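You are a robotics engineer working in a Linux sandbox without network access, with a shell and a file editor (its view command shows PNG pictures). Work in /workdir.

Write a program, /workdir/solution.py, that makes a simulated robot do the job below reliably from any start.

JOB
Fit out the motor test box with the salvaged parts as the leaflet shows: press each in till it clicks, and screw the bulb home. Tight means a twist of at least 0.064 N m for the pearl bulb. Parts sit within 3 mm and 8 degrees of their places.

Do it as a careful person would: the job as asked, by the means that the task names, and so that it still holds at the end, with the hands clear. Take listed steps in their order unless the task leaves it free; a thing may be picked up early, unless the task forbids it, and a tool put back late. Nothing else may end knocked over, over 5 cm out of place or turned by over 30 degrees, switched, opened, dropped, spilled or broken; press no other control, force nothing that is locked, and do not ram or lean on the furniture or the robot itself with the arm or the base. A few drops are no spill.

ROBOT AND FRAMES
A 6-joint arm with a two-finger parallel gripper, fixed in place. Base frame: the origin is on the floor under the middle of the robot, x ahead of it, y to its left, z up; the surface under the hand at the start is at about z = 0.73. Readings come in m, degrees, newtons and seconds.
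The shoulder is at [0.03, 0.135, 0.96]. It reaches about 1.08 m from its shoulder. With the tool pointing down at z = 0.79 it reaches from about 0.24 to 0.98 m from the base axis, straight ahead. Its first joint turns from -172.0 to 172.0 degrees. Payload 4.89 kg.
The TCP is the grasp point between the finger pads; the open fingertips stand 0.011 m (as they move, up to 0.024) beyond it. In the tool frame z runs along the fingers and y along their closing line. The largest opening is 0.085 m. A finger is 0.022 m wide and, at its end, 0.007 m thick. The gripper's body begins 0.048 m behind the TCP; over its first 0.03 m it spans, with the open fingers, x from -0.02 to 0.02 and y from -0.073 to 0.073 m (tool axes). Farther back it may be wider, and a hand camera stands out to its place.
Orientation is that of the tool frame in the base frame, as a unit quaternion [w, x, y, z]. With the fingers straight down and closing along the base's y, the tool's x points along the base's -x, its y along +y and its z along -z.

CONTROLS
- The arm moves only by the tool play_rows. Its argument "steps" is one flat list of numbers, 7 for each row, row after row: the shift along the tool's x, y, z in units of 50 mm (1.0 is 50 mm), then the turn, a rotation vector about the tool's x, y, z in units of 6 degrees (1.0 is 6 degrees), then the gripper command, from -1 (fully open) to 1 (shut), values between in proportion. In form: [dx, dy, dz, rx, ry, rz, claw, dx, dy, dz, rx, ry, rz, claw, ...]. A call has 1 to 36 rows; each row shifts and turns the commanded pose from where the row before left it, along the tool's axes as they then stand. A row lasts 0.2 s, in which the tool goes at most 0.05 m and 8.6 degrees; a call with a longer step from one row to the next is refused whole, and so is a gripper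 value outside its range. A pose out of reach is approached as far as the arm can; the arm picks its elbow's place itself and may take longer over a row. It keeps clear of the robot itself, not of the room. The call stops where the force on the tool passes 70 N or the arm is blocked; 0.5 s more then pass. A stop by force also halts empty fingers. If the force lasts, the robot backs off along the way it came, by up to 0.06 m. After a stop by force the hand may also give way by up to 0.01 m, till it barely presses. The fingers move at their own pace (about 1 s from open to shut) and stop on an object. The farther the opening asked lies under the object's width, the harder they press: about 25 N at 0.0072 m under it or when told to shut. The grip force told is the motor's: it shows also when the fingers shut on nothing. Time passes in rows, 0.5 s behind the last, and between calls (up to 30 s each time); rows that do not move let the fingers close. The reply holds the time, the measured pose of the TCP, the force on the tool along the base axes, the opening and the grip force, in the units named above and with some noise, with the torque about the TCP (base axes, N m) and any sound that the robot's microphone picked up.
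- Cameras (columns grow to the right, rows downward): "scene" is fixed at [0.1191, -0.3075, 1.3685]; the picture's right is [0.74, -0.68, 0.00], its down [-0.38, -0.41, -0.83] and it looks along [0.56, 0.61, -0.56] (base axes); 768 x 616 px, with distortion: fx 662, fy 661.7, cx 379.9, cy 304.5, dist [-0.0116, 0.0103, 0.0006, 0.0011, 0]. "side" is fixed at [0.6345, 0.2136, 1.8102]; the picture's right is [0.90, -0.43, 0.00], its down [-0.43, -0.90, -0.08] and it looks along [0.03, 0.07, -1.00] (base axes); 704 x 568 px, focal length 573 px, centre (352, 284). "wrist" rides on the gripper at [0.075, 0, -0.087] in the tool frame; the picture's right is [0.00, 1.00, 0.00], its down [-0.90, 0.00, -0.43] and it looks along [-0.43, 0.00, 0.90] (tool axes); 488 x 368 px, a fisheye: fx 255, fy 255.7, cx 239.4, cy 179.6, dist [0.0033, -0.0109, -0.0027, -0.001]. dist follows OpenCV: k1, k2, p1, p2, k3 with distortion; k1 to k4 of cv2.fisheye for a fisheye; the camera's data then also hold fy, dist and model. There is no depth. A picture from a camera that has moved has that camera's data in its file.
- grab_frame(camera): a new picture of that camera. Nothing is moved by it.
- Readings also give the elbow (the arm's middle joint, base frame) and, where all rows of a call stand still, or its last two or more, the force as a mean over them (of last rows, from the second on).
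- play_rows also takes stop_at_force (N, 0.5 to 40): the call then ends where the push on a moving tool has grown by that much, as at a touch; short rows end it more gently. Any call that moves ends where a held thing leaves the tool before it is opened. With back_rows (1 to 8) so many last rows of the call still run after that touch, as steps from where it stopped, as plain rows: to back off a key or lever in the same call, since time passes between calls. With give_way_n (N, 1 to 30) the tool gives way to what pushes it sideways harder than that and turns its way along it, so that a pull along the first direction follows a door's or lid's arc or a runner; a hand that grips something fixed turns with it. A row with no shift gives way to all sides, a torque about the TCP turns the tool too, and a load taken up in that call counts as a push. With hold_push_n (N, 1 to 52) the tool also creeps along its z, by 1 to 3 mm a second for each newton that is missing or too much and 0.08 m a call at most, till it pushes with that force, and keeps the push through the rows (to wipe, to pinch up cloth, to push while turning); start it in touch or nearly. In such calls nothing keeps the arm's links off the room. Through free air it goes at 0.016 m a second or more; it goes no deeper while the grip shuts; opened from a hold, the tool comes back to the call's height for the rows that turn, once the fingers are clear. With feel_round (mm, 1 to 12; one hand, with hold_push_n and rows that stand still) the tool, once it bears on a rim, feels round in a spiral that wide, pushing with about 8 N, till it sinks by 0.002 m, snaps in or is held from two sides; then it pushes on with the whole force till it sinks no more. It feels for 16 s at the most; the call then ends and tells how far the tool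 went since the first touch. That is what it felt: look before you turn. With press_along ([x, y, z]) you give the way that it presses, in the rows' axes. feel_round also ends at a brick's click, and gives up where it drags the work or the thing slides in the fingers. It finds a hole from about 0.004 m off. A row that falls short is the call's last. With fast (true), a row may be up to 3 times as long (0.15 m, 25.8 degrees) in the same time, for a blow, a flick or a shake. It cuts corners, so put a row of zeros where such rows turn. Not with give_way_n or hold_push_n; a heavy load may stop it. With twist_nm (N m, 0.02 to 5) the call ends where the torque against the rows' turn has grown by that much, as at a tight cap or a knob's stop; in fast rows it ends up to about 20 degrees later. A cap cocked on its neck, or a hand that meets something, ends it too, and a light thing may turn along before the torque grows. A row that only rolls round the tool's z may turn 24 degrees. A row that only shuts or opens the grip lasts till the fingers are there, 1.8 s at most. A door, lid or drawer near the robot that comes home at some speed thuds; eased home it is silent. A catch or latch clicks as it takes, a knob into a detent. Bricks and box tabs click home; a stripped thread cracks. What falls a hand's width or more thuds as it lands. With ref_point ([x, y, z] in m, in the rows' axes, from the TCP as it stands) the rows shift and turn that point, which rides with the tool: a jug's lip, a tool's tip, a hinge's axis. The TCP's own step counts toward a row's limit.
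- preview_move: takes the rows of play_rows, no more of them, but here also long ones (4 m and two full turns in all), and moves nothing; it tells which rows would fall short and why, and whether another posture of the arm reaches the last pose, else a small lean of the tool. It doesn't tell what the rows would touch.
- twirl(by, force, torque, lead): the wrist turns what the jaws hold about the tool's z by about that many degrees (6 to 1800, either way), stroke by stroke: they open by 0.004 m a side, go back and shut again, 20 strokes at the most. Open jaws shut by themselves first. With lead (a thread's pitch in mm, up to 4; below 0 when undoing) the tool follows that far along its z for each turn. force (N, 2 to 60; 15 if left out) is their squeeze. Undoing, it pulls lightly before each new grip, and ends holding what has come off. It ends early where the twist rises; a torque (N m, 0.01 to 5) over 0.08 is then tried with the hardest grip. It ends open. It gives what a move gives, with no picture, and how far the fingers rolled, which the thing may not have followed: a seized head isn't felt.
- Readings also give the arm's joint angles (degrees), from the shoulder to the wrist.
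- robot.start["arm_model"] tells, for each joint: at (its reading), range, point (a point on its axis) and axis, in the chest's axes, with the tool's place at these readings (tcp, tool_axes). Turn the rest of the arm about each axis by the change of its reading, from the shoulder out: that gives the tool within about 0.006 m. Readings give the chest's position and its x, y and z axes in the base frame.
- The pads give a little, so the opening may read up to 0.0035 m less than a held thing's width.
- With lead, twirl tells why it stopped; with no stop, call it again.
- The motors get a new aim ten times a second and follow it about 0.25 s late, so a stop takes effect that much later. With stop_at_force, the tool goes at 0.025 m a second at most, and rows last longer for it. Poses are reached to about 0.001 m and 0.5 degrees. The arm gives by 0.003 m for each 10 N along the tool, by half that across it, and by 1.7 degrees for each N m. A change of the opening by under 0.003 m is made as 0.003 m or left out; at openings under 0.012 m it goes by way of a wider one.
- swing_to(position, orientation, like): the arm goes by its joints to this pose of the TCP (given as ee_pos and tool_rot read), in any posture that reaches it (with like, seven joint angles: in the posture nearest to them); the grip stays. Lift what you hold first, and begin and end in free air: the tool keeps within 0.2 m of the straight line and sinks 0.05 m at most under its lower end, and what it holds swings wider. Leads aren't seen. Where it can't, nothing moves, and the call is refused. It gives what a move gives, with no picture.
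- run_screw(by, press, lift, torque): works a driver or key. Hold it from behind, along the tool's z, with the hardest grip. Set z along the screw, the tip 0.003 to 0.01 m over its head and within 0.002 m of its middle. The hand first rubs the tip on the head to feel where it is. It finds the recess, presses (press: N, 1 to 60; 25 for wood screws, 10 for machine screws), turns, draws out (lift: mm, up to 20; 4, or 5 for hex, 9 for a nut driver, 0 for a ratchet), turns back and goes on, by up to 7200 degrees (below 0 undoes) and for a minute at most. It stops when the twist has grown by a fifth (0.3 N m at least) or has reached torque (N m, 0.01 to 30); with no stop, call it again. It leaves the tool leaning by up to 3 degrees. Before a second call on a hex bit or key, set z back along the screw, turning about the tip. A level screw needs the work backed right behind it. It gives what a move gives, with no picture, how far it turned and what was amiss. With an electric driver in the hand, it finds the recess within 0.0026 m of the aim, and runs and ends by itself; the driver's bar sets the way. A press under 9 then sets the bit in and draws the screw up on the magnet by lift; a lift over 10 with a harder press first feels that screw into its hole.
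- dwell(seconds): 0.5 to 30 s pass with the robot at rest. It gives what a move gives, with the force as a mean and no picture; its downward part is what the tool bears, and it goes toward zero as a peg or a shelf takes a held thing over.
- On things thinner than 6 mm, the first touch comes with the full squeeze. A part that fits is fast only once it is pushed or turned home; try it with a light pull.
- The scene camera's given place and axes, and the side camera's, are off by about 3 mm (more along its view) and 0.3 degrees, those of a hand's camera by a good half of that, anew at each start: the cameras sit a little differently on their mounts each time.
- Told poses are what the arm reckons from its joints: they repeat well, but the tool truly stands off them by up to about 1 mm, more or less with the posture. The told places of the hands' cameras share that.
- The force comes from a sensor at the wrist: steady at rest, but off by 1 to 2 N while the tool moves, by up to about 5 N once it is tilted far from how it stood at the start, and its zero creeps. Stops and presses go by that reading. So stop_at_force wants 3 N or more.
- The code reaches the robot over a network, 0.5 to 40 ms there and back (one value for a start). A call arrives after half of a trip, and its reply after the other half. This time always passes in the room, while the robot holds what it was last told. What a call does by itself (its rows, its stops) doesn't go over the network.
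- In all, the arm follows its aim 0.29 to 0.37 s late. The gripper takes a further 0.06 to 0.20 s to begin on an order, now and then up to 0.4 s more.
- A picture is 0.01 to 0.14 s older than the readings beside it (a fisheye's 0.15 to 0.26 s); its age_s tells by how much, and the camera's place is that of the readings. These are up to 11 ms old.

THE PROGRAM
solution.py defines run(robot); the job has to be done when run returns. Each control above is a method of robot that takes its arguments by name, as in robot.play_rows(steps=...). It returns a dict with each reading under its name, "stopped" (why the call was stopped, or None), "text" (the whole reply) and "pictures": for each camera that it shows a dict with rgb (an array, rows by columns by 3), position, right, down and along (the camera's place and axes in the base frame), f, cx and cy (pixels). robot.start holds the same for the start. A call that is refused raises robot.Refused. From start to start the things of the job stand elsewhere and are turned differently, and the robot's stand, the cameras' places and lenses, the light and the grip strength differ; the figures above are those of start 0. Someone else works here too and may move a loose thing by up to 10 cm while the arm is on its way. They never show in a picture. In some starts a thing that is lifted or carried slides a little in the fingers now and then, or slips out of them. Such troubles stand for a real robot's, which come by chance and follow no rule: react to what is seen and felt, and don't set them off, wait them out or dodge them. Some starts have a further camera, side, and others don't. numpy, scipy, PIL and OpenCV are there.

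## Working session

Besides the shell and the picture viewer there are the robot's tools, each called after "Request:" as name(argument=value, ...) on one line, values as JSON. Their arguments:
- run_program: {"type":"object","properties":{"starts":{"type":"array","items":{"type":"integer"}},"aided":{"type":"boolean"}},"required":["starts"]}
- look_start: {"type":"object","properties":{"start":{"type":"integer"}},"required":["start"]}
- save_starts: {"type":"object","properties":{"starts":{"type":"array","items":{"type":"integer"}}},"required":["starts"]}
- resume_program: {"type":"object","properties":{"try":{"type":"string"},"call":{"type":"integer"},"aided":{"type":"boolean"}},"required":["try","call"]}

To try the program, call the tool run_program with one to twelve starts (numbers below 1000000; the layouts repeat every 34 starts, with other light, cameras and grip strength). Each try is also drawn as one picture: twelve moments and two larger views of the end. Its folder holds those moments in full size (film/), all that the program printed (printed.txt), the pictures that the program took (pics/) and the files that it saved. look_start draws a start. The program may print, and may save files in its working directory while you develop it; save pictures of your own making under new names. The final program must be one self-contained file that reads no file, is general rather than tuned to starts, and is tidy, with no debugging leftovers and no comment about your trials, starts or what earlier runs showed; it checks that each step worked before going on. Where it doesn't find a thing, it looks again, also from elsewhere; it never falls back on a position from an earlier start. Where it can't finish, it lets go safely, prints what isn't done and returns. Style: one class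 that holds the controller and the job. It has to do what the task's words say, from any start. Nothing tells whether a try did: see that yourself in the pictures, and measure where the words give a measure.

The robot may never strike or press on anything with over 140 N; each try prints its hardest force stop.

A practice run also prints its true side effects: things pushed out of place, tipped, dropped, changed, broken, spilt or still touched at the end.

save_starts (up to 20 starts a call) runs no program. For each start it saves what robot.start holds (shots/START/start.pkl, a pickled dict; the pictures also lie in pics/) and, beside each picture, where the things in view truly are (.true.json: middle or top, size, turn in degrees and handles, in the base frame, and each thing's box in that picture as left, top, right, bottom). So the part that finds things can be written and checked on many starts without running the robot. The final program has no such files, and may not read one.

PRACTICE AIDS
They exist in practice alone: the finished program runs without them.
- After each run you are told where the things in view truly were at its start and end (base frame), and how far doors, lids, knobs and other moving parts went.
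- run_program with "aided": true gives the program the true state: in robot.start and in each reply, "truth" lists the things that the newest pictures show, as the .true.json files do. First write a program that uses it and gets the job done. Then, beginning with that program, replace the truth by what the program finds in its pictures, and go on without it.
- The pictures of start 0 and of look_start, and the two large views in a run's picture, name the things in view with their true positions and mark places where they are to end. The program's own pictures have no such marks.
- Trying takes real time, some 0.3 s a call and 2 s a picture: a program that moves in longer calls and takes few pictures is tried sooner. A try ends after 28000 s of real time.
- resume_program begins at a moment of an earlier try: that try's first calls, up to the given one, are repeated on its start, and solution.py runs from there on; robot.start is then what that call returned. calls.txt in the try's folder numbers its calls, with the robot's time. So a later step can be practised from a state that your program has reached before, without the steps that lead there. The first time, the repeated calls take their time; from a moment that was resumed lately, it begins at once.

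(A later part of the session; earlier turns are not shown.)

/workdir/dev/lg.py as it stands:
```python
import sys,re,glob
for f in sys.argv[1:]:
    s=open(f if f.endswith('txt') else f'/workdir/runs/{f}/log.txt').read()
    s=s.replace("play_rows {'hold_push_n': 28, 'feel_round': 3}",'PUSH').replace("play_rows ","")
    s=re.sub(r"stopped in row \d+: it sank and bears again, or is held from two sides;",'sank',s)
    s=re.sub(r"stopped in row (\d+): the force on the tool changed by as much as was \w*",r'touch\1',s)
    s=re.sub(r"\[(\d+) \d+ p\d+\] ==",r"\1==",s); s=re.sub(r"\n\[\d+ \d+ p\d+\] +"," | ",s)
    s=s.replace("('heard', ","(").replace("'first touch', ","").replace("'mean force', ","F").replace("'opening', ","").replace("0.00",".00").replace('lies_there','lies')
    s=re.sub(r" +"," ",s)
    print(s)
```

```bash
cd /workdir && cat src/10_geometry.py src/20_things.py
```

```text
"""Fit out the motor test box: plug in the salvaged parts in the leaflet's order, screw in the bulb.

Poses are 4 x 4 matrices and lengths are metres; the tables of dimensions are in millimetres.
"""
from collections import namedtuple
from functools import lru_cache
from itertools import product
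from types import SimpleNamespace

import cv2
import numpy as np
from scipy.linalg import block_diag
from scipy.ndimage import uniform_filter
from scipy.optimize import least_squares
from scipy.spatial.transform import Rotation

MM = 0.001
UP = np.array([0.0, 0.0, 1.0])


# ---------------------------------------------------------------- poses and solids

Solid = namedtuple("Solid", "pose half form colour rounding", defaults=("dark", 0.0))


def frame(at=(0, 0, 0), turn=(0, 0, 0)):
    """Pose, or stack of poses, from places and rotation vectors in degrees."""
    at, turn = np.broadcast_arrays(np.asarray(at, float), np.asarray(turn, float))
    pose = np.zeros(at.shape[:-1] + (4, 4))
    pose[..., :3, :3] = Rotation.from_rotvec(np.radians(turn)).as_matrix()
    pose[..., :3, 3] = at
    pose[..., 3, 3] = 1
    return pose


def about(axis, degrees):
    """Turn, or stack of turns, about the axis "x", "y" or "z"."""
    return frame(turn=np.multiply.outer(degrees, np.eye(3)["xyz".index(axis)]))


def turn_of(pose):
    return Rotation.from_matrix(pose[..., :3, :3]).as_rotvec(degrees=True)


def angle_between(first, second):
    trace = (first[..., :3, :3] * second[..., :3, :3]).sum((-1, -2))
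    return np.degrees(np.arccos(np.clip((trace - 1) / 2, -1, 1)))


def inverse(pose):
    return np.linalg.inv(pose)


def shifted(pose, by):
    """The pose moved along the axes of the base."""
    return frame(by) @ pose


def carry(pose, points):
    """Points given in a frame, or in each of a stack of frames, in the frame's parent."""
    return points @ np.swapaxes(pose[..., :3, :3], -1, -2) + pose[..., None, :3, 3]


def length(vectors):
    return np.sqrt(np.einsum("...i,...i", vectors, vectors))


def unit(vectors):
    return vectors / np.maximum(length(vectors), 1e-12)[..., None]


def lattice(*axes):
    """All combinations of the given values, one to a row."""
    return np.stack(np.meshgrid(*axes, indexing="ij"), -1).reshape(-1, len(axes))


def block(x, y, deep, wide, foot, top, form="box", colour="dark", rounding=0.0):
    """Upright box, rod or ball from millimetres."""
    return Solid(frame(np.array([x, y, (foot + top) / 2]) * MM),
                 np.array([deep, wide, top - foot]) * MM / 2, form, colour, rounding * MM)


def placed(pose, solids):
    return [solid._replace(pose=pose @ solid.pose) for solid in solids]


def distance(solid, points):
    """Signed distance of points from a solid."""
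    local = np.abs((points - solid.pose[:3, 3]) @ solid.pose[:3, :3])
    if solid.form == "ball":
        return length(local) - solid.half[0]
    if solid.form == "rod":
        local[..., 0], local[..., 1] = np.hypot(local[..., 0], local[..., 1]), 0
    local -= solid.half
    deepest = np.maximum(np.maximum(local[..., 0], local[..., 1]), local[..., 2])
    return length(np.maximum(local, 0)) + np.minimum(deepest, 0)


def gaps(points, solids, limit=0.03):
    """Distance of each point from the nearest solid, cut off at the limit."""
    flat = points.reshape(-1, 3)
    x, y, z = np.ascontiguousarray(flat.T)
    least = np.full(len(flat), float(limit))
    low, high = flat.min(0, initial=np.inf), flat.max(0, initial=-np.inf)
    for solid in solids:
        reach = np.abs(solid.pose[:3, :3]) @ solid.half + limit
        start, end = solid.pose[:3, 3] - reach, solid.pose[:3, 3] + reach
        if (start < high).all() and (end > low).all():
            near = np.flatnonzero((z < end[2]) & (y > start[1]) & (y < end[1])
                                  & (x > start[0]) & (x < end[0]))
            least[near] = np.minimum(least[near], distance(solid, flat[near]))
    return least.reshape(points.shape[:-1])


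def ray_depth(solid, origin, rays):
    """How far unit rays go until they meet a solid; infinite where they miss it."""
    start = (origin - solid.pose[:3, 3]) @ solid.pose[:3, :3]
    way = solid.pose[:3, :3].T @ rays.T + 1e-12
    curved = {"box": 0, "rod": 2, "ball": 3}[solid.form]
    enter, leave = np.zeros(len(rays)), np.full(len(rays), np.inf)
    if curved:
        a, b = (way[:curved] ** 2).sum(0), start[:curved] @ way[:curved]
        root = np.sqrt(np.maximum(b * b - a * (start[:curved] @ start[:curved] - solid.half[0] ** 2), 0))
        enter, leave = np.maximum((-b - root) / a, 0), (-b + root) / a
    for axis in range(curved, 3):
        middle, span = -start[axis] / way[axis], solid.half[axis] / np.abs(way[axis])
        enter, leave = np.maximum(enter, middle - span), np.minimum(leave, middle + span)
    return np.where(enter < leave, enter, np.inf)


def cast(solids, origin, rays):
    """Depth and index of the first solid along each unit ray."""
    flat = rays.reshape(-1, 3)
    depth, index = np.full(len(flat), np.inf), np.full(len(flat), -1)
    for number, solid in enumerate(solids):
        offset = solid.pose[:3, 3] - origin
        tangent = offset @ offset - solid.half @ solid.half
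        near = np.flatnonzero(flat @ offset > (np.sqrt(tangent) if tangent > 0 else -np.inf))
        if len(near):
            found = ray_depth(solid, origin, flat[near])
            closer = found < depth[near]
            depth[near[closer]], index[near[closer]] = found[closer], number
    return depth.reshape(rays.shape[:-1]), index.reshape(rays.shape[:-1])


def skin(solid, spacing):
    """Points spread over the surface of a solid."""
    counts = np.maximum(np.ceil(2 * solid.half / spacing - 1e-6), 1 if solid.form == "box" else 2)
    points = lattice(*[np.linspace(-1, 1, int(count) + 1) for count in counts])
    points = points[np.abs(points).max(1) > 0.999]
    curved = {"box": 0, "rod": 2, "ball": 3}[solid.form]
    if curved:
        points[:, :curved] = unit(points[:, :curved]) * np.abs(points[:, :curved]).max(1)[:, None]
    return carry(solid.pose, points * solid.half)


# ---------------------------------------------------------------- arm and hand

SHOULDER = np.array([0.06, 0.0, 0.96])
UPPER_ARM, FOREARM, WRIST_ASIDE, WRIST_AHEAD, TOOL_LENGTH = 0.425, 0.392, 0.134, 0.1, 0.242
JOINT_RANGE = np.radians([(-165, 165), (-90, 105), (16, 150), (-60, 235), (22, 158), (-168, 168)])
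FULL_OPENING = 0.085
PAD_WIDTH, PAD_LENGTH = 0.022, 0.0375
DOWN = about("y", 180)
CAMERA_MOUNT = frame((0.075, 0, -0.087)) @ about("y", -25.55) @ about("z", 90)


def arm_joints(tool):
    """Joint angles, elbow up, for a tool pose or a stack of them."""
    along = tool[..., :3, 2]
    wrist = tool[..., :3, 3] - TOOL_LENGTH * along - SHOULDER
    radius = np.maximum(length(wrist[..., :2]), WRIST_ASIDE)
    pan = np.arctan2(wrist[..., 1], wrist[..., 0]) - np.arcsin(WRIST_ASIDE / radius)
    out = np.stack([np.cos(pan), np.sin(pan), 0 * pan], -1)
    aside = np.cross(UP, out)
    link = unit(np.cross(along, aside))
    end = wrist - WRIST_AHEAD * link
    ahead, height = (end * out).sum(-1), end[..., 2]
    bend = np.arccos(np.clip((ahead ** 2 + height ** 2 - UPPER_ARM ** 2 - FOREARM ** 2)
                             / (2 * UPPER_ARM * FOREARM), -1, 1))
    lift = np.arctan2(ahead, height) - np.arctan2(FOREARM * np.sin(bend), UPPER_ARM + FOREARM * np.cos(bend))
    pitch = lift + bend + np.arctan2(link[..., 2], (link * out).sum(-1))
    swing = np.arccos(np.clip((along * aside).sum(-1), -1, 1))
    roll = np.arctan2((link * tool[..., :3, 1]).sum(-1), -(link * tool[..., :3, 0]).sum(-1))
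    return np.stack([pan, lift, bend, pitch, swing, roll], -1)


def arm_pose(joints):
    """Tool poses, and the middles of balls that enclose forearm and wrist, for rows of joint angles."""
    pan, lift, bend, pitch, swing, roll = joints.T[..., None]
    out = np.hstack([np.cos(pan), np.sin(pan), 0 * pan])
    aside = np.cross(UP, out)
    elbow = SHOULDER + UPPER_ARM * (np.sin(lift) * out + np.cos(lift) * UP)
    end = elbow + FOREARM * (np.sin(lift + bend) * out + np.cos(lift + bend) * UP)
    link = np.cos(pitch - lift - bend) * out + np.sin(pitch - lift - bend) * UP
    wrist = end + WRIST_ASIDE * aside + WRIST_AHEAD * link
    along = np.cos(swing) * aside + np.sin(swing) * np.cross(aside, link)
    across = np.cross(along, link)
    tool = frame(wrist + TOOL_LENGTH * along)
    tool[:, :3, :3] = np.stack([-np.cos(roll) * link - np.sin(roll) * across,
                                np.sin(roll) * link - np.cos(roll) * across, along], -1)
    balls = ([end + share * (elbow - end) for share in (0.15, 0.3, 0.45, 0.6, 0.8, 1)]
             + [end + step * aside for step in (-0.025, 0.01, 0.05, 0.09)]
             + [wrist - step * link for step in (0.145, 0.1, 0.05)]
             + [wrist + step * along for step in (-0.025, 0.01, 0.05, 0.09)])
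    return tool, np.stack(balls, 1)


def reachable(tool):
    joints = arm_joints(tool)
    return ((joints > JOINT_RANGE[:, 0]) & (joints < JOINT_RANGE[:, 1])).all(-1)


def tip_reach(opening):
    """How far the fingertips stand beyond the TCP; they swing on links."""
    return np.sqrt(0.0575 ** 2 - (opening / 2 - 0.0057) ** 2) - 0.033


@lru_cache(maxsize=None)
def hand_solids(opening_mm):
    """The gripper in the tool frame: the two pads, their backs, the links, the body, the camera."""
    def link(start, end, deep, thick):
        (y0, z0), (y1, z1) = start, end
        pose = frame(np.array([0, y0 + y1, z0 + z1]) * MM / 2, (np.degrees(np.arctan2(y0 - y1, z1 - z0)), 0, 0))
        return Solid(pose, np.array([deep, thick, np.hypot(y1 - y0, z1 - z0) + thick]) * MM / 2, "box")

    face, tip = opening_mm / 2, tip_reach(opening_mm * MM) / MM
    crank = 0.68 - 0.8 * opening_mm / 85
    inner, outer = (face + 7.5, tip - 44.5), (face + 25.5, tip - 51)
    knee = (30.6 + 31.7 * np.cos(crank), -83.5 + 31.7 * np.sin(crank))
    finger = [block(0, face + 3.75, 22, 7.5, tip - 37.5, tip),
              block(0, face + 10, 18, 7, tip - 40, tip - 6),
              link(inner, outer, 28, 13), link((13.2, -77.5), inner, 39, 12),
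              link(knee, outer, 28, 12), link((30.6, -83.5), knee, 28, 16)]
    pairs = [solid for pair in zip(finger, placed(about("z", 180), finger)) for solid in pair]
    return pairs + [block(0, 0, 60, 76, -92, -60), block(0, 0, 82, 82, -150, -85, "rod"),
                    block(-45, 0, 24, 36, -135, -88), block(55, 0, 40, 22, -130, -98),
                    *placed(CAMERA_MOUNT, [block(0, 0, 44, 28, -26, -1)])]


@lru_cache(maxsize=None)
def hand_points(opening_mm):
    """Surface points of the fingers, and of the rest of the hand."""
    solids = hand_solids(opening_mm)
    return (np.vstack([skin(solid, 0.0076) for solid in solids[:4]]),
            np.vstack([skin(solid, 0.02) for solid in solids[4:]]))


# ---------------------------------------------------------------- the things of the job
# The box's frame lies on the table under its middle, x towards the leaflet. A part's frame
# lies between the tips of its pins and has the box's axes when the part sits in its socket.

TABLE_HEIGHT = 0.73
PIN_LENGTH, THREAD_LENGTH = 0.012, 0.0065
SOCKET_TOP, LAMP_SOCKET_TOP, HOLDER_TOP = 61, 75, 26

# kind, x, y, width
SOCKETS = [("jumper link", -68, 94, 34), ("jumper link", -68, -88, 34),
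           ("fuse", -5, 66, 44), ("fuse", -5, 10, 44), ("fuse", -5, 122, 44),
           ("blue relay", -5, -122, 30), ("black relay", -5, -55, 36), ("pilot light", 62, -122, 28),
           ("yellow capacitor", 62, -55, 30), ("grey capacitor", 62, 20, 38)]
LAMP_SOCKET = (62, 105)

# kind, x, y, depth, width, turn of a part that stands in it
HOLDERS = [("jumper link", -100, -215, 26, 34, 0), ("jumper link", -10, 290, 34, 26, 90),
           ("fuse", -10, -215, 45, 26, 0), ("fuse", 80, -290, 45, 26, 0), ("fuse", -100, 290, 45, 26, 0),
           ("blue relay", -10, -290, 26, 26, 90), ("black relay", -10, 215, 29, 28, 0),
           ("pilot light", -100, 215, 26, 27, 0), ("yellow capacitor", 80, -215, 26, 26, 90),
           ("grey capacitor", 80, 290, 26, 26, 0), ("bulb", 80, 215, 38, 38, 0)]

LEAFLET_WIDTH, LEAFLET_HEIGHT, LEAFLET_LEAN = 420, 300, 28

SOCKET_SOLIDS = ([block(x, y, wide, wide, 30, SOCKET_TOP, "box", "pale") for _, x, y, wide in SOCKETS]
                 + [block(*LAMP_SOCKET, 37, 37, 30, LAMP_SOCKET_TOP, "rod", "pale"),
                    block(*LAMP_SOCKET, 45, 45, 30, 55, "rod", "pale")])
BOX_SOLIDS = [block(0, 0, 200, 320, 0, 46), block(0, 0, 198, 318, 40, 46.2, "box", "case")] + SOCKET_SOLIDS
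# The table, the wall behind it, the far stretch of the bench where other work lies, the board and its holders.
BOARD_SOLIDS = [block(0, 0, 1600, 3000, -100, 0, "box", "table"), block(480, 0, 200, 3000, -100, 1500, "box", "table"),
                block(0, 1095, 800, 1000, -100, 50, "box", "table"), block(0, 1350, 800, 1000, 0, 250, "box", "table"),
                block(-10, 0, 290, 650, -20, 12, "box", "wood"),
                *(block(x, y, deep, wide, 0, HOLDER_TOP + 4 * (kind == "bulb"), "box", "wood")
                  for kind, x, y, deep, wide, _ in HOLDERS)]
# The leaning sheet and its foot, from the middle of the sheet's lower edge.
LEAFLET_SOLIDS = [*placed(about("y", LEAFLET_LEAN), [block(10, 0, 20, LEAFLET_WIDTH, 0, LEAFLET_HEIGHT, "box", "paper")]),
                  block(98, 0, 190, LEAFLET_WIDTH, -10, 3, "box", "paper")]


def kind_of_part(body, pins, marks=(), label=None):
    """A kind of part: the solids of its body, of its pins and of the marks on it, and a relay's label."""
    volumes = [solid.half.prod() for solid in body]
    points = np.vstack([skin(solid, 0.007) for solid in body + pins])
    telltale_heights = (0.002, points[:, 2].max() + 0.001 if label else 0.006)
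    return SimpleNamespace(body=body, pins=pins, marks=list(marks), label=label, bulk=body + pins,
                           colours={solid.colour for solid in (*body, *pins, *marks)},
                           colour=body[0].colour, round=body[0].form != "box", screws=body[0].form == "ball",
                           middle=np.average([solid.pose[:3, 3] for solid in body], 0, volumes),
                           points=points, telltales=lattice((-0.003, 0.003), (-0.003, 0.003), telltale_heights))


def middle_of(kind, pose):
    return carry(pose, kind.middle[None])[0]


def blade(x, y, deep, wide):
    return block(x, y, deep, wide, 0, 12, "box", "brass")


def pin(y, thick):
    return block(0, y, thick, thick, 0, 14, "rod", "brass", 1.4)


KINDS = {
    "jumper link": kind_of_part([block(0, 0, 13, 32, 12, 36, "box", "red", 3.1)], [pin(-9.5, 3), pin(9.5, 3)]),
    "fuse": kind_of_part([block(0, 0, 44, 20, 12, 23.5, "box", "pale", 2),
                          block(0, 0, 36, 15, 22.5, 40.7, "box", "pale", 3.1)],
                         [blade(-13, 0, 8, 1), blade(13, 0, 8, 1)]),
    "blue relay": kind_of_part([block(0, 0, 25, 23, 12, 38, "box", "blue", 1.6)],
                               [blade(-4, -5, 6, 1), blade(-4, 5, 6, 1), blade(6.2, 0, 1, 6)], label=("10", 0.008)),
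    "black relay": kind_of_part([block(0, 0, 29, 29, 12, 40, "box", "dark", 1.7)],
                                [blade(1, -8, 6.3, 1), blade(1, 8, 6.3, 1), blade(-5.7, 0, 6.3, 1),
                                 blade(8.3, 0, 1, 6.3)], label=("30", 0.0107)),
    "pilot light": kind_of_part([block(0, 0, 24, 24, 12, 30, "rod", "green", 1.3),
                                 block(0, 0, 19, 19, 20, 46.3, "rod", "green", 9.5)], [pin(-6.2, 3.7), pin(6.2, 3.7)]),
    "yellow capacitor": kind_of_part([block(0, 0, 26, 26, 12, 56, "rod", "yellow", 2)],
                                     [blade(0, -4.6, 6.2, 1), blade(0, 4.6, 6.2, 1)],
                                     [block(0, 0, 26.2, 26.2, 38.8, 43.8, "rod")]),
    "grey capacitor": kind_of_part([block(0, 0, 34, 34, 12, 68, "rod", "pale", 2)],
                                   [blade(0, -7, 6.2, 1), blade(0, 7, 6.2, 1)],
                                   [block(0, 0, 34.2, 34.2, 46, 52.2, "rod")]),
    "bulb": kind_of_part([block(0, 0, 45, 45, 27.5, 72.5, "ball", "pale", 22.5),
                          block(0, 0, 26.5, 26.5, 19, 40, "rod", "pale", 3)],
                         [block(0, 0, 25.6, 25.6, 0, 22, "rod", "table", 3)]),
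}
```

```bash
cd /workdir && ls runs | tail -12 && for d in $(ls -d runs/* | tail -3); do echo $d; cat $d/printed.txt | cut -c1-150 | head -24; done; df -h /workdir | tail -1
```

```text
023_start45
023_start47
023_start55
023_start58
023_start59
023_start60
023_start67
024_start32
025_start32
026_start32
027_start32
028_start34
runs/026_start32
(12, 0.04, -86) (0, -0.08, -75) (-12, -0.01, -63) (-24, -0.01, -51) (-36, -0.02, -39) (-48, -0.02, -27) (-60, -0.01, -15) 
(-48, 0.0, -26) (-36, 0.0, -39) (-32, 0.01, -43) (-28, 0.01, -47) (-24, 0.02, -51) (-20, -0.01, -55) (-16, 0.0, -59) (-12, 0.01, -63) (-8, 0.04, -67) 
stopped in row 16: the torque grew by the amount asked; the commanded pose is now the measured one
(16, 0.04, -90) (16, 0.0, -90) 
runs/027_start32
0 0 0 d-0.4 tw52 [-0.9 -0.9  9.4] [ 0.6 -1.1 -0. ] 0/2 0
0 1 0 d6.0 tw-11 [-0.3  1.6  7.6] [ 0.9 -1.4 -0.8] 0/2 -0
0 2 0 d6.1 tw-32 [-2.8  0.6  8.8] [ 0.1 -0.9 -0.9] 0/2 -1
0 3 0 d6.2 tw9 [-0.8 -1.3 10.2] [ 1.2 -1.5 0.2] 0/2 -0
0 4 0 d5.6 tw16 [-0.8 -0.7 10.2] [ 0.4 -1.6 0.3] 0/3 -1
0 -1 0 d0.5 tw83 [-1.1  0.1  8.9] [ 0.8 -2.1 0. ] 0/5 -0
0 -2 0 d0.6 tw-125 [-0.7  1.8 10.5] [ 0.5 -2.6 0.1] 0/5 -0
1 1 0 d1.0 tw15 [-0.3  2.2  8.8] [ 1.2 -2.2 0.4] 0/7 -0
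2 1 0 d1.0 tw5 [-0.5  1.   9.4] [ 0.7 -2.3 0.3] 0/8 -1
3 1 0 d1.4 tw-34 [ 0.  -0.1  8.8] [ 0.9 -2.7 0.6] 0/9 -1
-2 1 0 d1.4 tw83 [-3.2  0.1  9.1] [ 1.2 -3.  1. ] 0/10 -0
-3 1 0 d3.5 tw29 [1.9 0.7 9. ] [ 0.6 -2.1 2.7] 0/14 0
0 0 0 d3.7 tw-39 [-0.4 -1.7  9.1] [ 0.6 -2.6 3.1] 1/14 -0
runs/028_start34
0 0 8 d-1.4 tw-14 [-1.5  0.5  8.6] [ 0.9 -0.6 -1.5] 0/1 11
0 0 4 d-1.4 tw-9 [-1.7  0.3  6.1] [ 1.1 0.2 -1. ] 0/1 11
0 0 0 d-0.9 tw-30 [-1.3  0.   8.8] [ 0. -0.5 -1.7] 0/1 11
0 0 -4 d-0.5 tw-24 [0.5 1.3 7.4] [ 0.8 0. -1.3] 0/2 11
0 0 -8 d0.1 tw-1 [-1.8 -0.3  6.6] [ 1.2 -0. -1.2] 0/2 11
0 0 -11 d4.3 tw47 [-1.2 -0.1  6.4] [ 0.6 -0.1 -1.7] 0/2 11
0 0 -14 d-0.3 tw84 [-0.7  0.5  8.4] [ 0.2 -0.2 -1.9] 0/1 11
0 0 -18 d-0.2 tw39 [-1.4 -0.6  8.2] [ 0.5 -0.5 -1.3] 0/0 11
0 0 -22 d-0.7 tw76 [-2.2 -0.2  8.7] [ 0.1 -0.7 -1.4] 0/0 11
1.5 0 -11 d0.3 tw27 [-2.4  1.9  6.9] [ 0.1 -0.6 -1.5] 0/1 11
-1.5 0 -11 d-1.4 tw-25 [-1.7  1.1  8.8] [ 1. -0.6 -1.2] 0/1 11
0 1.5 -11 d0.2 tw42 [-2.  -1.9  8.6] [ 0.3 -0. -1. ] 0/2 11
0 -1.5 -11 d-0.3 tw24 [-2.4  2.1  9.5] [ 0.3 -0.5 -1.6] 0/1 11
1.5 0 0 d-1.6 tw33 [-2.1 -0.1  7.2] [ 0.4 0. -1.5] 0/1 11
-1.5 0 0 d-2.8 tw17 [-1.8  0.2  8.7] [ 1. -0.6 -3.2] 0/2 11
0 1.5 0 d-2.2 tw-54 [-1.5 -0.5  9. ] [ 0.3 0.1 -3.2] 0/2 11
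0 -1.5 0 d-2.8 tw23 [-2.2 -0.6  9. ] [ 0.2 -0.7 -3.5] 0/2 11
/dev/vda        252G   13G   69G  16% /
```

```bash
cd /workdir && python3 dev/lg.py 023_start3 | cut -c1-900
```

```text
[8 16 p4] box True [12.9 -6.8 -0.4] 0.15 | sweep | box True [-0. -0.1 -0. ] -0.17 | missing after survey []
26== jumper link | measure 3 views q0.64 lead 100 at [ 23.5 288.7 19. ] ERR [-0.1 -0.5 -0.6] tilt 90/90 yaw -0 | pick -> table worth -0.96 width 32 lean 0,0 | lies True q0.49 shift 0.1 ERR [-0.1 -0.5 -0.6] tilt 90/90 yaw -0
42== jumper link | measure 3 views q0.63 lead 100 at [-203.9 288.7 7.1] ERR [ 0.3 -0.3 -0.6] tilt 90/90 yaw -0 | pick -> socket worth -0.55 width 32 lean 60,30 | lies True q0.53 shift 0.4 ERR [ 0.3 -0.3 -0.6] tilt 90/90 yaw -0 | in hand q0.61 shift 0.6 ERR [ 0.6 0.1 -0.4] tilt 0/0 yaw -0 | PUSH sank ('snap') ([-.0002, 0.0, -0.0105]) (F[-2.27, -2.97, 8.85]) (0.032) | lies True q0.66 shift 0.6 ERR [ 0.1 -0.1 0.5] tilt 0/0 yaw 0
63== jumper link | measure 3 views q0.75 lead 95 at [-164.9 -204. 0.6] ERR [ 0.1 -0.1 -0.1] tilt 0/0 yaw 1 | pick -> socket worth 0.98 width 13 lean 0,0 | lies True q0.53 shift 0.3 ERR [ 0.1 -0.1 -0.1] tilt 0/0 yaw 1 | in hand q0.55 shift 1.1 ERR [ 0.7 -0.2 -0. ] tilt 0/0 yaw 0 | PUSH sank ('snap') ([-.0004, .0002, -0.0102]) (F[-2.6, -0.86, 9.25]) (0.0127) | lies True q0.64 shift 0.3 ERR [ 0.2 -0.1 0.5] tilt 0/0 yaw 0
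85== fuse | measure 3 views q0.68 lead 100 at [ -38.3 -229.5 26.2] ERR [ 0.3 0.2 -0.8] tilt 98/98 yaw -5 | pick -> socket worth -1.04 width 44 lean 38,60 | lies True q0.52 shift 0.4 ERR [ 0.3 0.2 -0.8] tilt 98/98 yaw -5 | in hand q0.48 shift 0.6 ERR [-0.5 0.6 -0. ] tilt 0/0 yaw 1 | PUSH sank ('snap') ([.0004, -.0008, -0.0115]) (F[0.57, -4.14, 11.62]) (0.0439) | lies True q0.30 shift 0.6 ERR [ 0.1 -0.1 1.2] tilt 0/0 yaw 0
106== fuse | measure 3 views q0.65 lead 100 at [-205.2 181.1 14.1] ERR [ 0.2 -0.3 -0.7] tilt 98/98 yaw 4 | pick -> socket worth -1.17 width 44 lean 31,68 | lies True q0.44 shift 0.2 ERR [ 0.2 -0.3 -0.7] tilt 98/98 yaw 4 | in hand q0.59 shift 0.8 ERR [-0.1 0.8 -0. ] tilt 0/0 yaw -1 | PUSH sank ('snap') ([.0002, -.0008, -0.0106]) (F[-0.29, -3.79, 11.48]) (0.0439) | lies True q0.50 shift 0.6 ERR [ 0.1 -0.1 1.2] tilt 0/0 yaw 0
130== fuse | measure 3 views q0.66 lead 100 at [ 141.2 -251.8 23.5] ERR [-0.2 -0.3 -0.7] tilt 103/103 yaw 0 | pick -> table worth -0.52 width 41 lean 14,61 | lies True q0.62 shift 0.2 ERR [-0.2 -0.3 -0.7] tilt 103/103 yaw 0 | {'stop_at_force': 4} touch12 (0.0408)
148== fuse | measure 3 views q0.64 lead 100 at [-210.6 199.2 27.3] ERR [-0.2 0.3 -0.3] tilt 103/103 yaw -0 | pick -> socket worth -0.08 width 15 lean 43,60 | lies True q0.50 shift 0.1 ERR [-0.2 0.3 -0.3] tilt 103/103 yaw -0 | in hand q0.48 shift 0.1 ERR [-0.7 0.1 -0.5] tilt 0/1 yaw 0 | PUSH sank ('snap') ([-.0001, -.0003, -.0094]) (F[-0.13, -3.47, 12.13]) (0.0148) | lies True q0.34 shift 0.5 ERR [ 0.1 -0.1 0.2] tilt 0/0 yaw 0
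170== blue relay | measure 3 views q0.69 lead 100 at [ 25. -279.1 12.7] ERR [ 0.3 0.1 -0.2] tilt 0/0 yaw -1 | pick -> socket worth 1.02 width 23 lean 0,0 | lies True q0.62 shift 0.2 ERR [ 0.3 0.1 -0.2] tilt 0/0 yaw -1 | in hand q0.52 shift 0.5 ERR [-0.5 0.6 -0.5] tilt 0/0 yaw 0 | PUSH sank ('snap') ([0.0, 0.0, -.0086]) (F[-0.9, -1.02, 10.06]) (0.0227) | lies True q0.58 shift 0.4 ERR [ 0.2 -0.1 0.5] tilt 0/0 yaw 0
193== black relay | measure 3 views q0.75 lead 100 at [ -9.9 215. 14.6] ERR [-0.1 -0. -0.1] tilt 0/0 yaw -0 | pick -> socket worth 1.05 width 29 lean 0,0 | lies True q0.67 shift 0.3 ERR [-0.1 -0. -0.1] tilt 0/0 yaw -0 | in hand q0.53 shift 0.6 ERR [-0.1 0.1 0.3] tilt 0/0 yaw -0 | PUSH sank ('snap') ([.0001, .0002, -.0085]) (F[-0.78, -0.64, 9.62]) (0.0289) | lies True q0.47 shift 0.1 ERR [ 0.2 -0.1 0.5] tilt 0/0 yaw 0
215== pilot light | measure 3 views q0.64 lead 24 at [-185.7 44.2 12.7] ERR [-0. -0.3 -0. ] tilt 90/90 yaw 14 | pick -> socket worth -0.51 width 24 lean 23,68 | lies True q0.58 shift 0.2 ERR [-0. -0.3 -0. ] tilt 90/90 yaw 14 | in hand q0.51 shift 0.3 ERR [ 0.2 -0.7 0.3] tilt 0/0 yaw -3 | {'hold_push_n': 8} (F[-0.31, -3.24, 5.88]) (0.0241) | {'hold_push_n': 8} (F[0.12, -2.79, 5.17]) (0.0241) | {'hold_push_n': 8} (F[-0.3, -2.08, 6.42]) (0.0241) | {'hold_push_n': 8} (F[-0.3, -2.65, 6.84]) (0.0241) | PUSH sank ('snap') ([.0005, -.0002, -0.0124]) (F[-0.58, -2.71, 10.74]) (0.0241) | lies True q0.53 shift 0.5 ERR [ 0.2 -0. 0.5] tilt 0/0 yaw 0
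249== yellow capacitor | measure 3 views q0.61 lead inf at [ 80.3 -215.1 14.3] ERR [-0.1 0.1 0.2] tilt 0/0 yaw 0 | pick -> socket worth 1.09 width 26 lean 0,0 | lies True q0.51 shift 0.3 ERR [-0.1 0.1 0.2] tilt 0/0 yaw 0 | in hand q0.52 shift 2.3 ERR [ 0.4 -0.4 0.2] tilt 0/0 yaw 0 | {'hold_push_n': 8} (F[-0.97, -0.22, 4.97]) (0.026) | PUSH sank ('snap') ([-.0002, .0003, -.0081]) (F[-1.58, 0.03, 10.32]) (0.026) | lies True q0.48 shift 0.4 ERR [ 0.2 -0. 0.5] tilt 0/0 yaw 0
273== grey capacitor | measure 3 views q0.63 lead 12 at [-46.5 250.3 29.6] ERR [-0.4 -0.4 -0.4] tilt 89/90 yaw -1 | pick -> socket worth -0.23 width 34 lean 52,38 | lies True q0.54 shift 0.6 ERR [-0.4 -0.4 -0.4] tilt 89/90 yaw -1 | in hand q0.69 shift 0.7 ERR [-0.2 0. 0.4] tilt 0/0 yaw 1 | {'hold_push_n': 8} (F[-0.7, -2.8, 5.16]) (0.0335) | {'stop_at_force': 15} touch1 (0.0335) | {'stop_at_force': 5} touch2 (0.0335) | {'hold_push_n': 8} (F[-2.66, -2.12, 6.54]) (0.0335) | {'hold_push_n': 8} (F[-2.87, 0.14, 6.44]) (0.0335) | {'hold_push_n': 8} (F[-0.5, -0.31, 4.43]) (0.0335) | PUSH sank ('snap') ([.0003, -.0006, -.0095]) (F[-1.35, -1.14, 10.45]) (0.0335) | lies True q0.54 shift 0.8 ERR [0.1 1. 0.5] tilt 0/0 yaw 1
306== bulb | measure 3 views q0.63 lead inf at [ 80.2 215.1 12.8] ERR [-0.2 -0.1 -0.1] tilt 0/0 yaw 0 | pick -> socket worth 0.22 width 45 lean 0,0 | lies True q0.69 shift 0.4 ERR [-0.2 -0.1 -0.1] tilt 0/0 yaw 0 | in hand q0.55 shift 0.6 ERR [ 0.5 0.4 -0.3] tilt 0/0 yaw 0 | {'stop_at_force': 4} touch8 (0.0449)
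325== bulb | measure 3 views q0.53 lead 26 at [ 61.7 105.5 62.1] ERR [ 0.4 0.4 -0.4] tilt 0/0 yaw 0 | screw_home | twirl {'by': 1440, 'force': 15, 'torque': 0.075, 'lead': 3.6} the twist at the wrist rose to the torque asked for (F[0.43, -0.24, 0.78]) (0.0647) ('gers rolled', 701.0) | twirl {'by': 1440, 'force': 15, 'torque': 0.12, 'lead': 3.6} the twist at the wrist rose to the torque asked for (F[-0.26, -0.74, 0.77]) (0.0647) ('gers rolled', 1.0) | lies True q0.53 shift 0.7 ERR [0.1 1. 0.2] tilt 0/0 yaw 1 | !! All parts are home and the bulb is tight. | !! sim 790 real 917 cpu 84 mem 320
```

```bash
cd /workdir && sed -n '/^\[18[0-9] /p;/^\[19[0-3] /p' runs/023_start32/log.txt | cut -c1-330; sed -n '/^\[27[0-9] /p;/^\[28[0-9] /p' runs/023_start34/log.txt | cut -c1-330; grep -n "HELD_FIT\|GOOD_FIT =\|POOR_FIT," src/*.py | head
```

```text
[183 396 p54]   in hand q0.53 shift 1.8 ERR [ 0.7 -1.1  0. ] tilt 0/2 yaw 0 
[186 414 p54]       play_rows {'hold_push_n': 28, 'feel_round': 3} stopped in row 10: it sank and bears again, or is held from two sides; ('first touch', [0.0006, 0.0032, -0.0209]) ('mean force', [-1.28, 0.27, 6.74]) ('opening', 0.0359)
[187 414 p55]   in hand q0.44 shift 5.8 ERR [ 0.4 -7.9 11.4] tilt 4/60 yaw -0 ERR [ 0.4 -6.8  5.7] tilt 4/60 yaw -0
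[189 417 p55] == fuse
[270 568 p80]   in hand q0.52 shift 1.7 ERR [ 0.5  0.1 -1.4] tilt 0/1 yaw 11 
[273 574 p80]       play_rows {'hold_push_n': 8}  ('mean force', [-0.74, 1.47, 7.32]) ('opening', 0.0235)
[276 579 p80]       play_rows {'hold_push_n': 8}  ('mean force', [-2.47, 0.39, 7.22]) ('opening', 0.0235)
[279 598 p80]       play_rows {'hold_push_n': 28, 'feel_round': 3} stopped in row 10: it sank and bears again, or is held from two sides; ('first touch', [0.0129, 0.0009, -0.0142]) ('mean force', [-0.87, 0.37, 11.5]) ('opening', 0.0235)
[280 598 p81]   in hand q0.33 shift 4.5 ERR [ 1.9 -0.1  3. ] tilt 8/50 yaw 2 ERR [-1.1  0.2 -0.3] tilt 9/50 yaw 2
[282 601 p81] == pilot light
src/40_parts.py:64:SURE_FIT, GOOD_FIT, HELD_FIT, POOR_FIT = 0.48, 0.38, 0.27, 0.18
src/80_job.py:43:                self.spot_missing(POOR_FIT, false_places)
src/80_job.py:121:        if fit.quality < HELD_FIT or abs(self.opening - part.width) > 0.003:
```

```bash
cd /workdir && cat src/60_grasps.py src/50_paths.py
```

```text
# ---------------------------------------------------------------- grasps

HOVER = 0.04
LEAST_GAP = 0.001
FINGER_PLAY = 0.006
MOST_LEAN = 70


def rounded_skin(solid, spacing):
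    """Points spread over a solid's surface, with its edges rounded off."""
    points = skin(solid._replace(pose=frame()), spacing)
    core = np.clip(points, solid.rounding - solid.half, solid.half - solid.rounding)
    if solid.form != "box":
        core[:, :2] = unit(points[:, :2]) * np.minimum(length(points[:, :2]), solid.half[0] - solid.rounding)[:, None]
    return carry(solid.pose, core + unit(points - core) * solid.rounding)


def pad_contacts(points, tips):
    """For pads that come along y with their tips at the given (x, z): the y at which each one stops, and
    the middle and the radius of the patch that it touches."""
    points = points[points[:, 1] > points[:, 1].max() - 0.0045]
    aside, beyond = np.abs(points[:, 0] - tips[:, :1]), points[:, 2] - tips[:, 1:]
    stop = np.where((aside < PAD_WIDTH / 2 + 0.002) & (beyond < 0.002), points[:, 1], 0).max(1)
    touch = ((aside < PAD_WIDTH / 2 - 0.001) & (beyond < -0.001) & (beyond > -PAD_LENGTH)
             & (points[:, 1] > stop[:, None] - 0.0003))
    count = touch.sum(1) + 1e-9
    middle = touch @ points / count[:, None]
    spread = np.sqrt(np.abs(touch @ length(points) ** 2 / count - length(middle) ** 2))
    return stop, middle, spread * (count > 5)


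@lru_cache(maxsize=2)
def grasps_of(name):
    """All ways to hold a part: the tool in the part's frame, the width, and how good each is for carrying
    and for pressing the part in."""
    kind, rows = KINDS[name], []
    surface = np.vstack([rounded_skin(solid, 0.0013) for solid in kind.bulk])
    tips = lattice(np.arange(-15, 16, 2.5), np.arange(-6, 23, 2)) * MM
    sides = [(frame(), about("z", np.arange(0, 360, 15 if kind.round else 180)))]
    if not kind.round:
        sides.append((about("z", 90), about("z", [0, 180])))
    if not kind.screws:
        sides += [(about("x", way), about("z", [0])) for way in (-90, 90)]
    for (side, copies), lean in product(sides, np.arange(-180, 180, 7.5)):
        centred = frame(kind.middle) @ side @ DOWN @ about("y", lean)
        points = carry(inverse(centred), surface)
        (left, left_at, left_spread), (right, right_at, right_spread) = (
            pad_contacts(points * (1, way, 1), tips) for way in (1, -1))
        width, spread = left + right, np.minimum(left_spread, right_spread)
        contact = (left_at + right_at * (1, -1, 1)) / 2
        held_at = carry(centred, contact)
        shallow = np.maximum(1 - (tips[:, 1] - contact[:, 2]) / 0.006, 0)
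        carrying = (np.tanh(spread / 0.005) - 8 * length(contact[:, ::2] - tips + (0, 0.012)) - 0.7 * shallow
                    - 8 * length(held_at - kind.middle) - 0.3 * abs(centred[2, 1]))
        pressing = carrying + 50 * spread - 50 * length(held_at[:, :2]) - 8 * held_at[:, 2]
        tools = centred @ frame(np.column_stack([tips[:, 0], (left - right) / 2, tips[:, 1] - tip_reach(width)]))
        good = ((spread > 0.002) & (length((left_at - right_at)[:, ::2]) < 0.002)
                & (tips[:, 1] - points[:, 2].min() < 0.05))
        rows += [(copy @ tools[good], width[good], carrying[good], pressing[good]) for copy in copies]
    tools, width, carrying, pressing = map(np.concatenate, zip(*rows))
    return SimpleNamespace(tools=np.float32(tools), width=np.round(width, 3), carrying=carrying, pressing=pressing)


def above(tools, height):
    """The poses moved upwards, but at right angles to the closing line, so that the fingers slide off a part."""
    closing = tools[..., :3, 1]
    return shifted(tools, height * unit(UP - closing * closing[..., 2:]))


def tightness(gap):
    return np.where(gap > LEAST_GAP, 0.8 * np.exp(-np.abs(gap) / 0.0015), np.inf)


def station(name, pose, solids, role="table", among=True):
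    """A pose of a part, with a first and hopeful rating of each grasp there."""
    grasps = grasps_of(name)
    lean = np.degrees(np.arccos(np.clip(-grasps.tools[:, :3, 2] @ pose[2, :3], -1, 1)))
    gap, stretch = np.zeros((2, len(lean)))
    some = np.flatnonzero(among & (lean < MOST_LEAN) & (np.abs(grasps.tools[:, :3, 1] @ pose[2, :3]) < 0.75))
    tools = pose @ grasps.tools[some]
    stretch[some] = np.maximum(1 - np.degrees(arm_joints(tools)[:, 2]) / 32, 0)
    gap[some] = reachable(tools) * 0.008
    for pieces, margin in ((slice(0, 2), 0), (slice(-3, None), 0.003)):
        for width in np.unique(grasps.width[gap > LEAST_GAP]):
            some = (gap > LEAST_GAP) & (grasps.width == width)
            corners = corners_of(hand_solids(round(width / MM))[pieces])
            gap[some] = np.minimum(gap[some], gaps(carry(pose @ grasps.tools[some], corners), solids, 0.012).min(1) - margin)
    cost = 0.1 * lean / 45 + 0.1 * (lean / 45) ** 3 + 0.6 * stretch
    return SimpleNamespace(name=name, pose=pose, solids=solids, role=role, cost=np.float32(cost),
                           ease=np.float32(-cost - tightness(gap)), checked=gap <= LEAST_GAP)


def check_grasps(place, numbers):
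    """Rate some grasps at a station in full: hand and arm, shut and open, and on the way in and out."""
    grasps = grasps_of(place.name)
    numbers = numbers[~place.checked[numbers]]
    place.checked[numbers] = True
    for width in np.unique(grasps.width[numbers]):
        for play, height in ((FINGER_PLAY, 0), (0, 0), (FINGER_PLAY, 0.015), (FINGER_PLAY, HOVER)):
            some = numbers[(grasps.width[numbers] == width) & np.isfinite(place.ease[numbers])]
            if len(some):
                tools = above(place.pose @ grasps.tools[some], height)
                gap = clearance(tools, width + play, place.solids, limit=0.008) * reachable(tools)
                place.ease[some] = np.minimum(place.ease[some], -place.cost[some] - tightness(gap))


def transfer(source, target):
    """The best grasp that takes a part from one station to another, or None."""
    grasps = grasps_of(source.name)
    while True:
        worth = (grasps.pressing if target.role == "socket" else grasps.carrying) + source.ease + target.ease
        best = worth.argmax()
        if not np.isfinite(worth[best]):
            return None
        if source.checked[best] and target.checked[best]:
            return SimpleNamespace(worth=worth[best], grasp=grasps.tools[best], width=grasps.width[best],
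                                   source=source, target=target)
        numbers = np.flatnonzero(np.isfinite(worth) & ~(source.checked & target.checked))
        numbers = numbers[np.argsort(-worth[numbers])[:40]]
        check_grasps(source, numbers)
        check_grasps(target, numbers[np.isfinite(source.ease[numbers])])


def best_transfer(source, targets):
    return max(filter(None, (transfer(source, target) for target in targets)),
               key=lambda move: move.worth, default=None)


def socket_poses(name):
    """The poses of a part that is home in each of its sockets; for the bulb, where its thread begins."""
    if KINDS[name].screws:
        return [frame(np.array([*LAMP_SOCKET, LAMP_SOCKET_TOP - 14]) * MM)]
    return [frame((x * MM, y * MM, SOCKET_TOP * MM - PIN_LENGTH)) for kind, x, y, _ in SOCKETS if kind == name]


def holder_poses(name):
    """The poses of a part that stands in each of its holders on the board."""
    foot = 12 if KINDS[name].screws else 14
    return [frame(np.array([x, y, foot]) * MM, (0, 0, turn)) for kind, x, y, _, _, turn in HOLDERS if kind == name]


def resting_poses(kind, step=60):
    """The ways in which a part rests firmly on a flat top."""
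    if kind.round:
        turns = about("x", 90 - 14 * kind.screws) @ about("z", [0] if kind.screws else np.arange(0, 360, step))
    elif kind.label:
        turns = np.vstack([[frame()], about("x", 90) @ about("z", [0, 90, 180, 270])])
    else:
        side, end = (98, 103) if len(kind.body) > 1 else (90, 90)
        turns = np.vstack([about("x", [-side, side]), about("y", [-end, end])])
    poses = turns @ frame(-kind.middle)
    return shifted(poses, -np.outer(carry(poses, kind.points)[..., 2].min(1), UP))


def free_spots(board, solids):
    """A few roomy places on the table round the board."""
    spots = carry(board, np.vstack([lattice([-0.225], np.arange(-0.36, 0.37, 0.06), [0]),
                                  lattice(np.arange(-0.14, 0.1, 0.06), [0.4], [0])]))
    room = gaps(spots + 0.02 * UP, [solid for solid in solids if solid.half.max() < 0.3], 0.14)
    worth = np.where(room > 0.05, room - 0.4 * np.abs(length(spots - SHOULDER) - 0.66), -np.inf)
    chosen = []
    while len(chosen) < 3 and np.isfinite(worth.max()):
        chosen.append(spots[worth.argmax()])
        worth[length(spots - chosen[-1]) < 0.15] = -np.inf
    return chosen


def table_moves(source, board):
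    """Moves that lay a part down on the table, where it is easier to take."""
    rests = resting_poses(KINDS[source.name])
    rests = rests[np.argsort(-rests[:, 2, :3] @ source.pose[2, :3])]
    for spot, rest, spin in product(free_spots(board, source.solids), rests, (180, 135, 225, 90, 270, 45, 315, 0)):
        heading = np.degrees(np.arctan2(spot[1], spot[0]) - np.arctan2(rest[1, 2], rest[0, 2]))
        pose = frame(spot, (0, 0, heading + spin)) @ rest
        yield from filter(None, [transfer(source, station(source.name, pose, source.solids, among=np.isfinite(source.ease)))])


def source_station(name, pose, solids):
    """The station at which a part can be taken, if need be by fingers that turn it a little as they shut; or None."""
    middle = middle_of(KINDS[name], pose)
    axes = np.vstack([pose[:3, :3].T, -pose[:3, :3].T])
    for turn in np.vstack([(0, 0, 0), 13 * axes, 26 * axes]):
        source = station(name, frame(middle, turn) @ shifted(pose, -middle), solids)
        if transfer(source, source):
            return source
    return None


def shun(place, tools):
    """Rate those grasps at a station lower that come near the given tool poses."""
    for tool in tools:
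        grasps, grasp = grasps_of(place.name).tools, inverse(place.pose) @ tool
        apart = np.hypot(length(grasps[:, :3, 3] - grasp[:3, 3]) / 0.02, angle_between(grasps, grasp) / 25)
        place.cost += 0.35 * np.exp(-apart ** 2)
        place.ease -= 0.35 * np.exp(-apart ** 2)


def plan_move(name, pose, socket, board, solids, direct, tried):
    """The next move of a part: into its socket, or to a place from which it gets there better; or None.

    Tool poses that have been tried before are avoided where there is a choice.
    """
    kind = KINDS[name]
    source = source_station(name, pose, solids)
    if source is None:
        return None
    spins = range(0, 360, 360 if kind.label else 45 if kind.screws else 180)
    goals = [station(name, socket @ about("z", spin), solids, "socket") for spin in spins]
    for place in (source, *goals):
        shun(place, tried)
    best = best_transfer(source, goals) if direct and np.allclose(source.pose, pose) else None
    enough, moves = -0.5, table_moves(source, board)
    while not (best and best.worth > enough) and (move := next(moves, None)):
        onward = best_transfer(station(name, move.target.pose, solids), goals)
        move.worth = min(move.worth, onward.worth) - 0.4 if onward else move.worth - 3 - tilt_of(move.target.pose) / 90
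        best = move if best is None or move.worth > best.worth else best
        enough -= 0.07
    return best


# ---------------------------------------------------------------- paths and viewpoints

ROW_SHIFT, ROW_TURN = 0.045, 8.0
ARM_RADIUS = 0.066
CORNERS = {form: skin(Solid(frame(), np.ones(3), form), 2) for form in ("box", "rod", "ball")}


def corners_of(solids):
    return np.vstack([carry(solid.pose, CORNERS[solid.form] * solid.half) for solid in solids])


def clearance(tools, opening, solids, load=None, limit=0.03):
    """Least gap between the solids and the hand, the arm or the load's points, for each tool pose."""
    fingers, rest = hand_points(round(opening / MM))
    fine = fingers if load is None else np.vstack([fingers, load])
    balls = arm_pose(arm_joints(tools))[1]
    return np.min([gaps(carry(tools, fine), solids, limit).min(1),
                   gaps(carry(inverse(tools), corners_of(solids)), hand_solids(round(opening / MM)), limit).min(1),
                   gaps(carry(tools, rest), solids, limit + 0.002).min(1) - 0.002,
                   gaps(balls, solids, limit + ARM_RADIUS).min(1) - ARM_RADIUS], 0)


def straight(start, goal, shift=ROW_SHIFT):
    """Evenly spaced poses on the straight line to the goal."""
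    way, turn = goal[:3, 3] - start[:3, 3], turn_of(inverse(start) @ goal)
    count = int(max(length(way) / shift, length(turn) / ROW_TURN)) + 1
    shares = np.arange(1, count + 1)[:, None] / count
    return frame(shares * way) @ start @ frame(turn=shares * turn)


def by_joints(start, goal, pace=1.0):
    """Poses to the goal with all joints turning evenly, spaced by a share of the longest row."""
    first, last = arm_joints(start), arm_joints(goal)
    shares = np.linspace(0, 1, 41)
    dense = arm_pose(first + shares[:, None] * (last - first))[0]
    rows = np.maximum(length(np.diff(dense[:, :3, 3], axis=0)) / ROW_SHIFT,
                      angle_between(dense[:-1], dense[1:]) / ROW_TURN)
    progress = np.r_[0, np.cumsum(rows + 1e-9)] / pace
    shares = np.interp(np.linspace(0, progress[-1], int(progress[-1]) + 2)[1:], progress, shares)
    return arm_pose(first + shares[:, None] * (last - first))[0]


def travel_time(start, goals):
    turns = np.degrees(np.abs(arm_joints(goals)[..., 5] - arm_joints(start)[..., 5]))
    return 0.2 * np.maximum(length(goals[..., :3, 3] - start[..., :3, 3]) / ROW_SHIFT,
                            np.maximum(angle_between(start, goals), turns - 30) / ROW_TURN)


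def raised(tool, height, inward=0.0):
    """The pose lifted to a height and drawn towards the robot, as far as the reach demands."""
    tool = shifted(tool, UP * max(height - tool[2, 3], 0))
    home = unit((SHOULDER - tool[:3, 3]) * (1, 1, 0))
    choices = shifted(tool, np.outer(inward + np.arange(0, 0.2, 0.005), home))
    return choices[(arm_joints(choices)[:, 2] > np.radians(12)).argmax()]


def route(start, goal, opening, solids, load):
    """Stations of the lowest roomy way to the goal, or else of the freest one; None if all are blocked."""
    room = min(0.016, clearance(np.array([start, goal]), opening, solids, load).min() - 0.002)
    base = min(start[2, 3], goal[2, 3])
    best, best_gap = None, min(room, 0.004)
    for back, inward, rise in product((0, 0.05), (0, 0.1), (0, 0.03, 0.06, 0.09, 0.12, 0.16, 0.22)):
        first, last = start @ frame(-back * UP), goal @ frame(-back * UP)
        stations = [start]
        for pose in (first, raised(first, base + rise), raised(first, base + rise, inward),
                     raised(last, base + rise, inward), raised(last, base + rise), last, goal):
            if not np.allclose(pose, stations[-1], atol=1e-5):
                stations.append(pose)
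        way = np.vstack([[start]] + [by_joints(*leg, 0.4) for leg in zip(stations, stations[1:])])
        gap = clearance(way, opening, solids, load).min()
        if gap > room:
            return stations[1:]
        if gap > best_gap:
            best, best_gap = stations[1:], gap
    return best


def viewpoints(target):
    """Tool poses from which the hand camera has the target in the open part of its picture."""
    turns = (about("z", np.arange(0, 360, 22.5))[:, None] @ about("y", [-42, -32, -18, 0, 15]) @ DOWN)
    rays = unit(np.array([(0, -0.35, 1), (0, 0, 1), (0, 0.25, 1), (0.45, -0.15, 1), (-0.45, -0.15, 1)]))
    spots = carry(CAMERA_MOUNT, np.vstack([rays * far for far in (0.12, 0.15, 0.19, 0.25)]))
    return (frame(target) @ turns.reshape(-1, 1, 4, 4) @ frame(-spots)).reshape(-1, 4, 4)


def share_in_sight(points, eyes, solids):
    """Share of the points that is in sight from each of the eyes."""
    return np.mean([cast(solids, point, unit(eyes - point))[0] > length(eyes - point) for point in points], 0)
```

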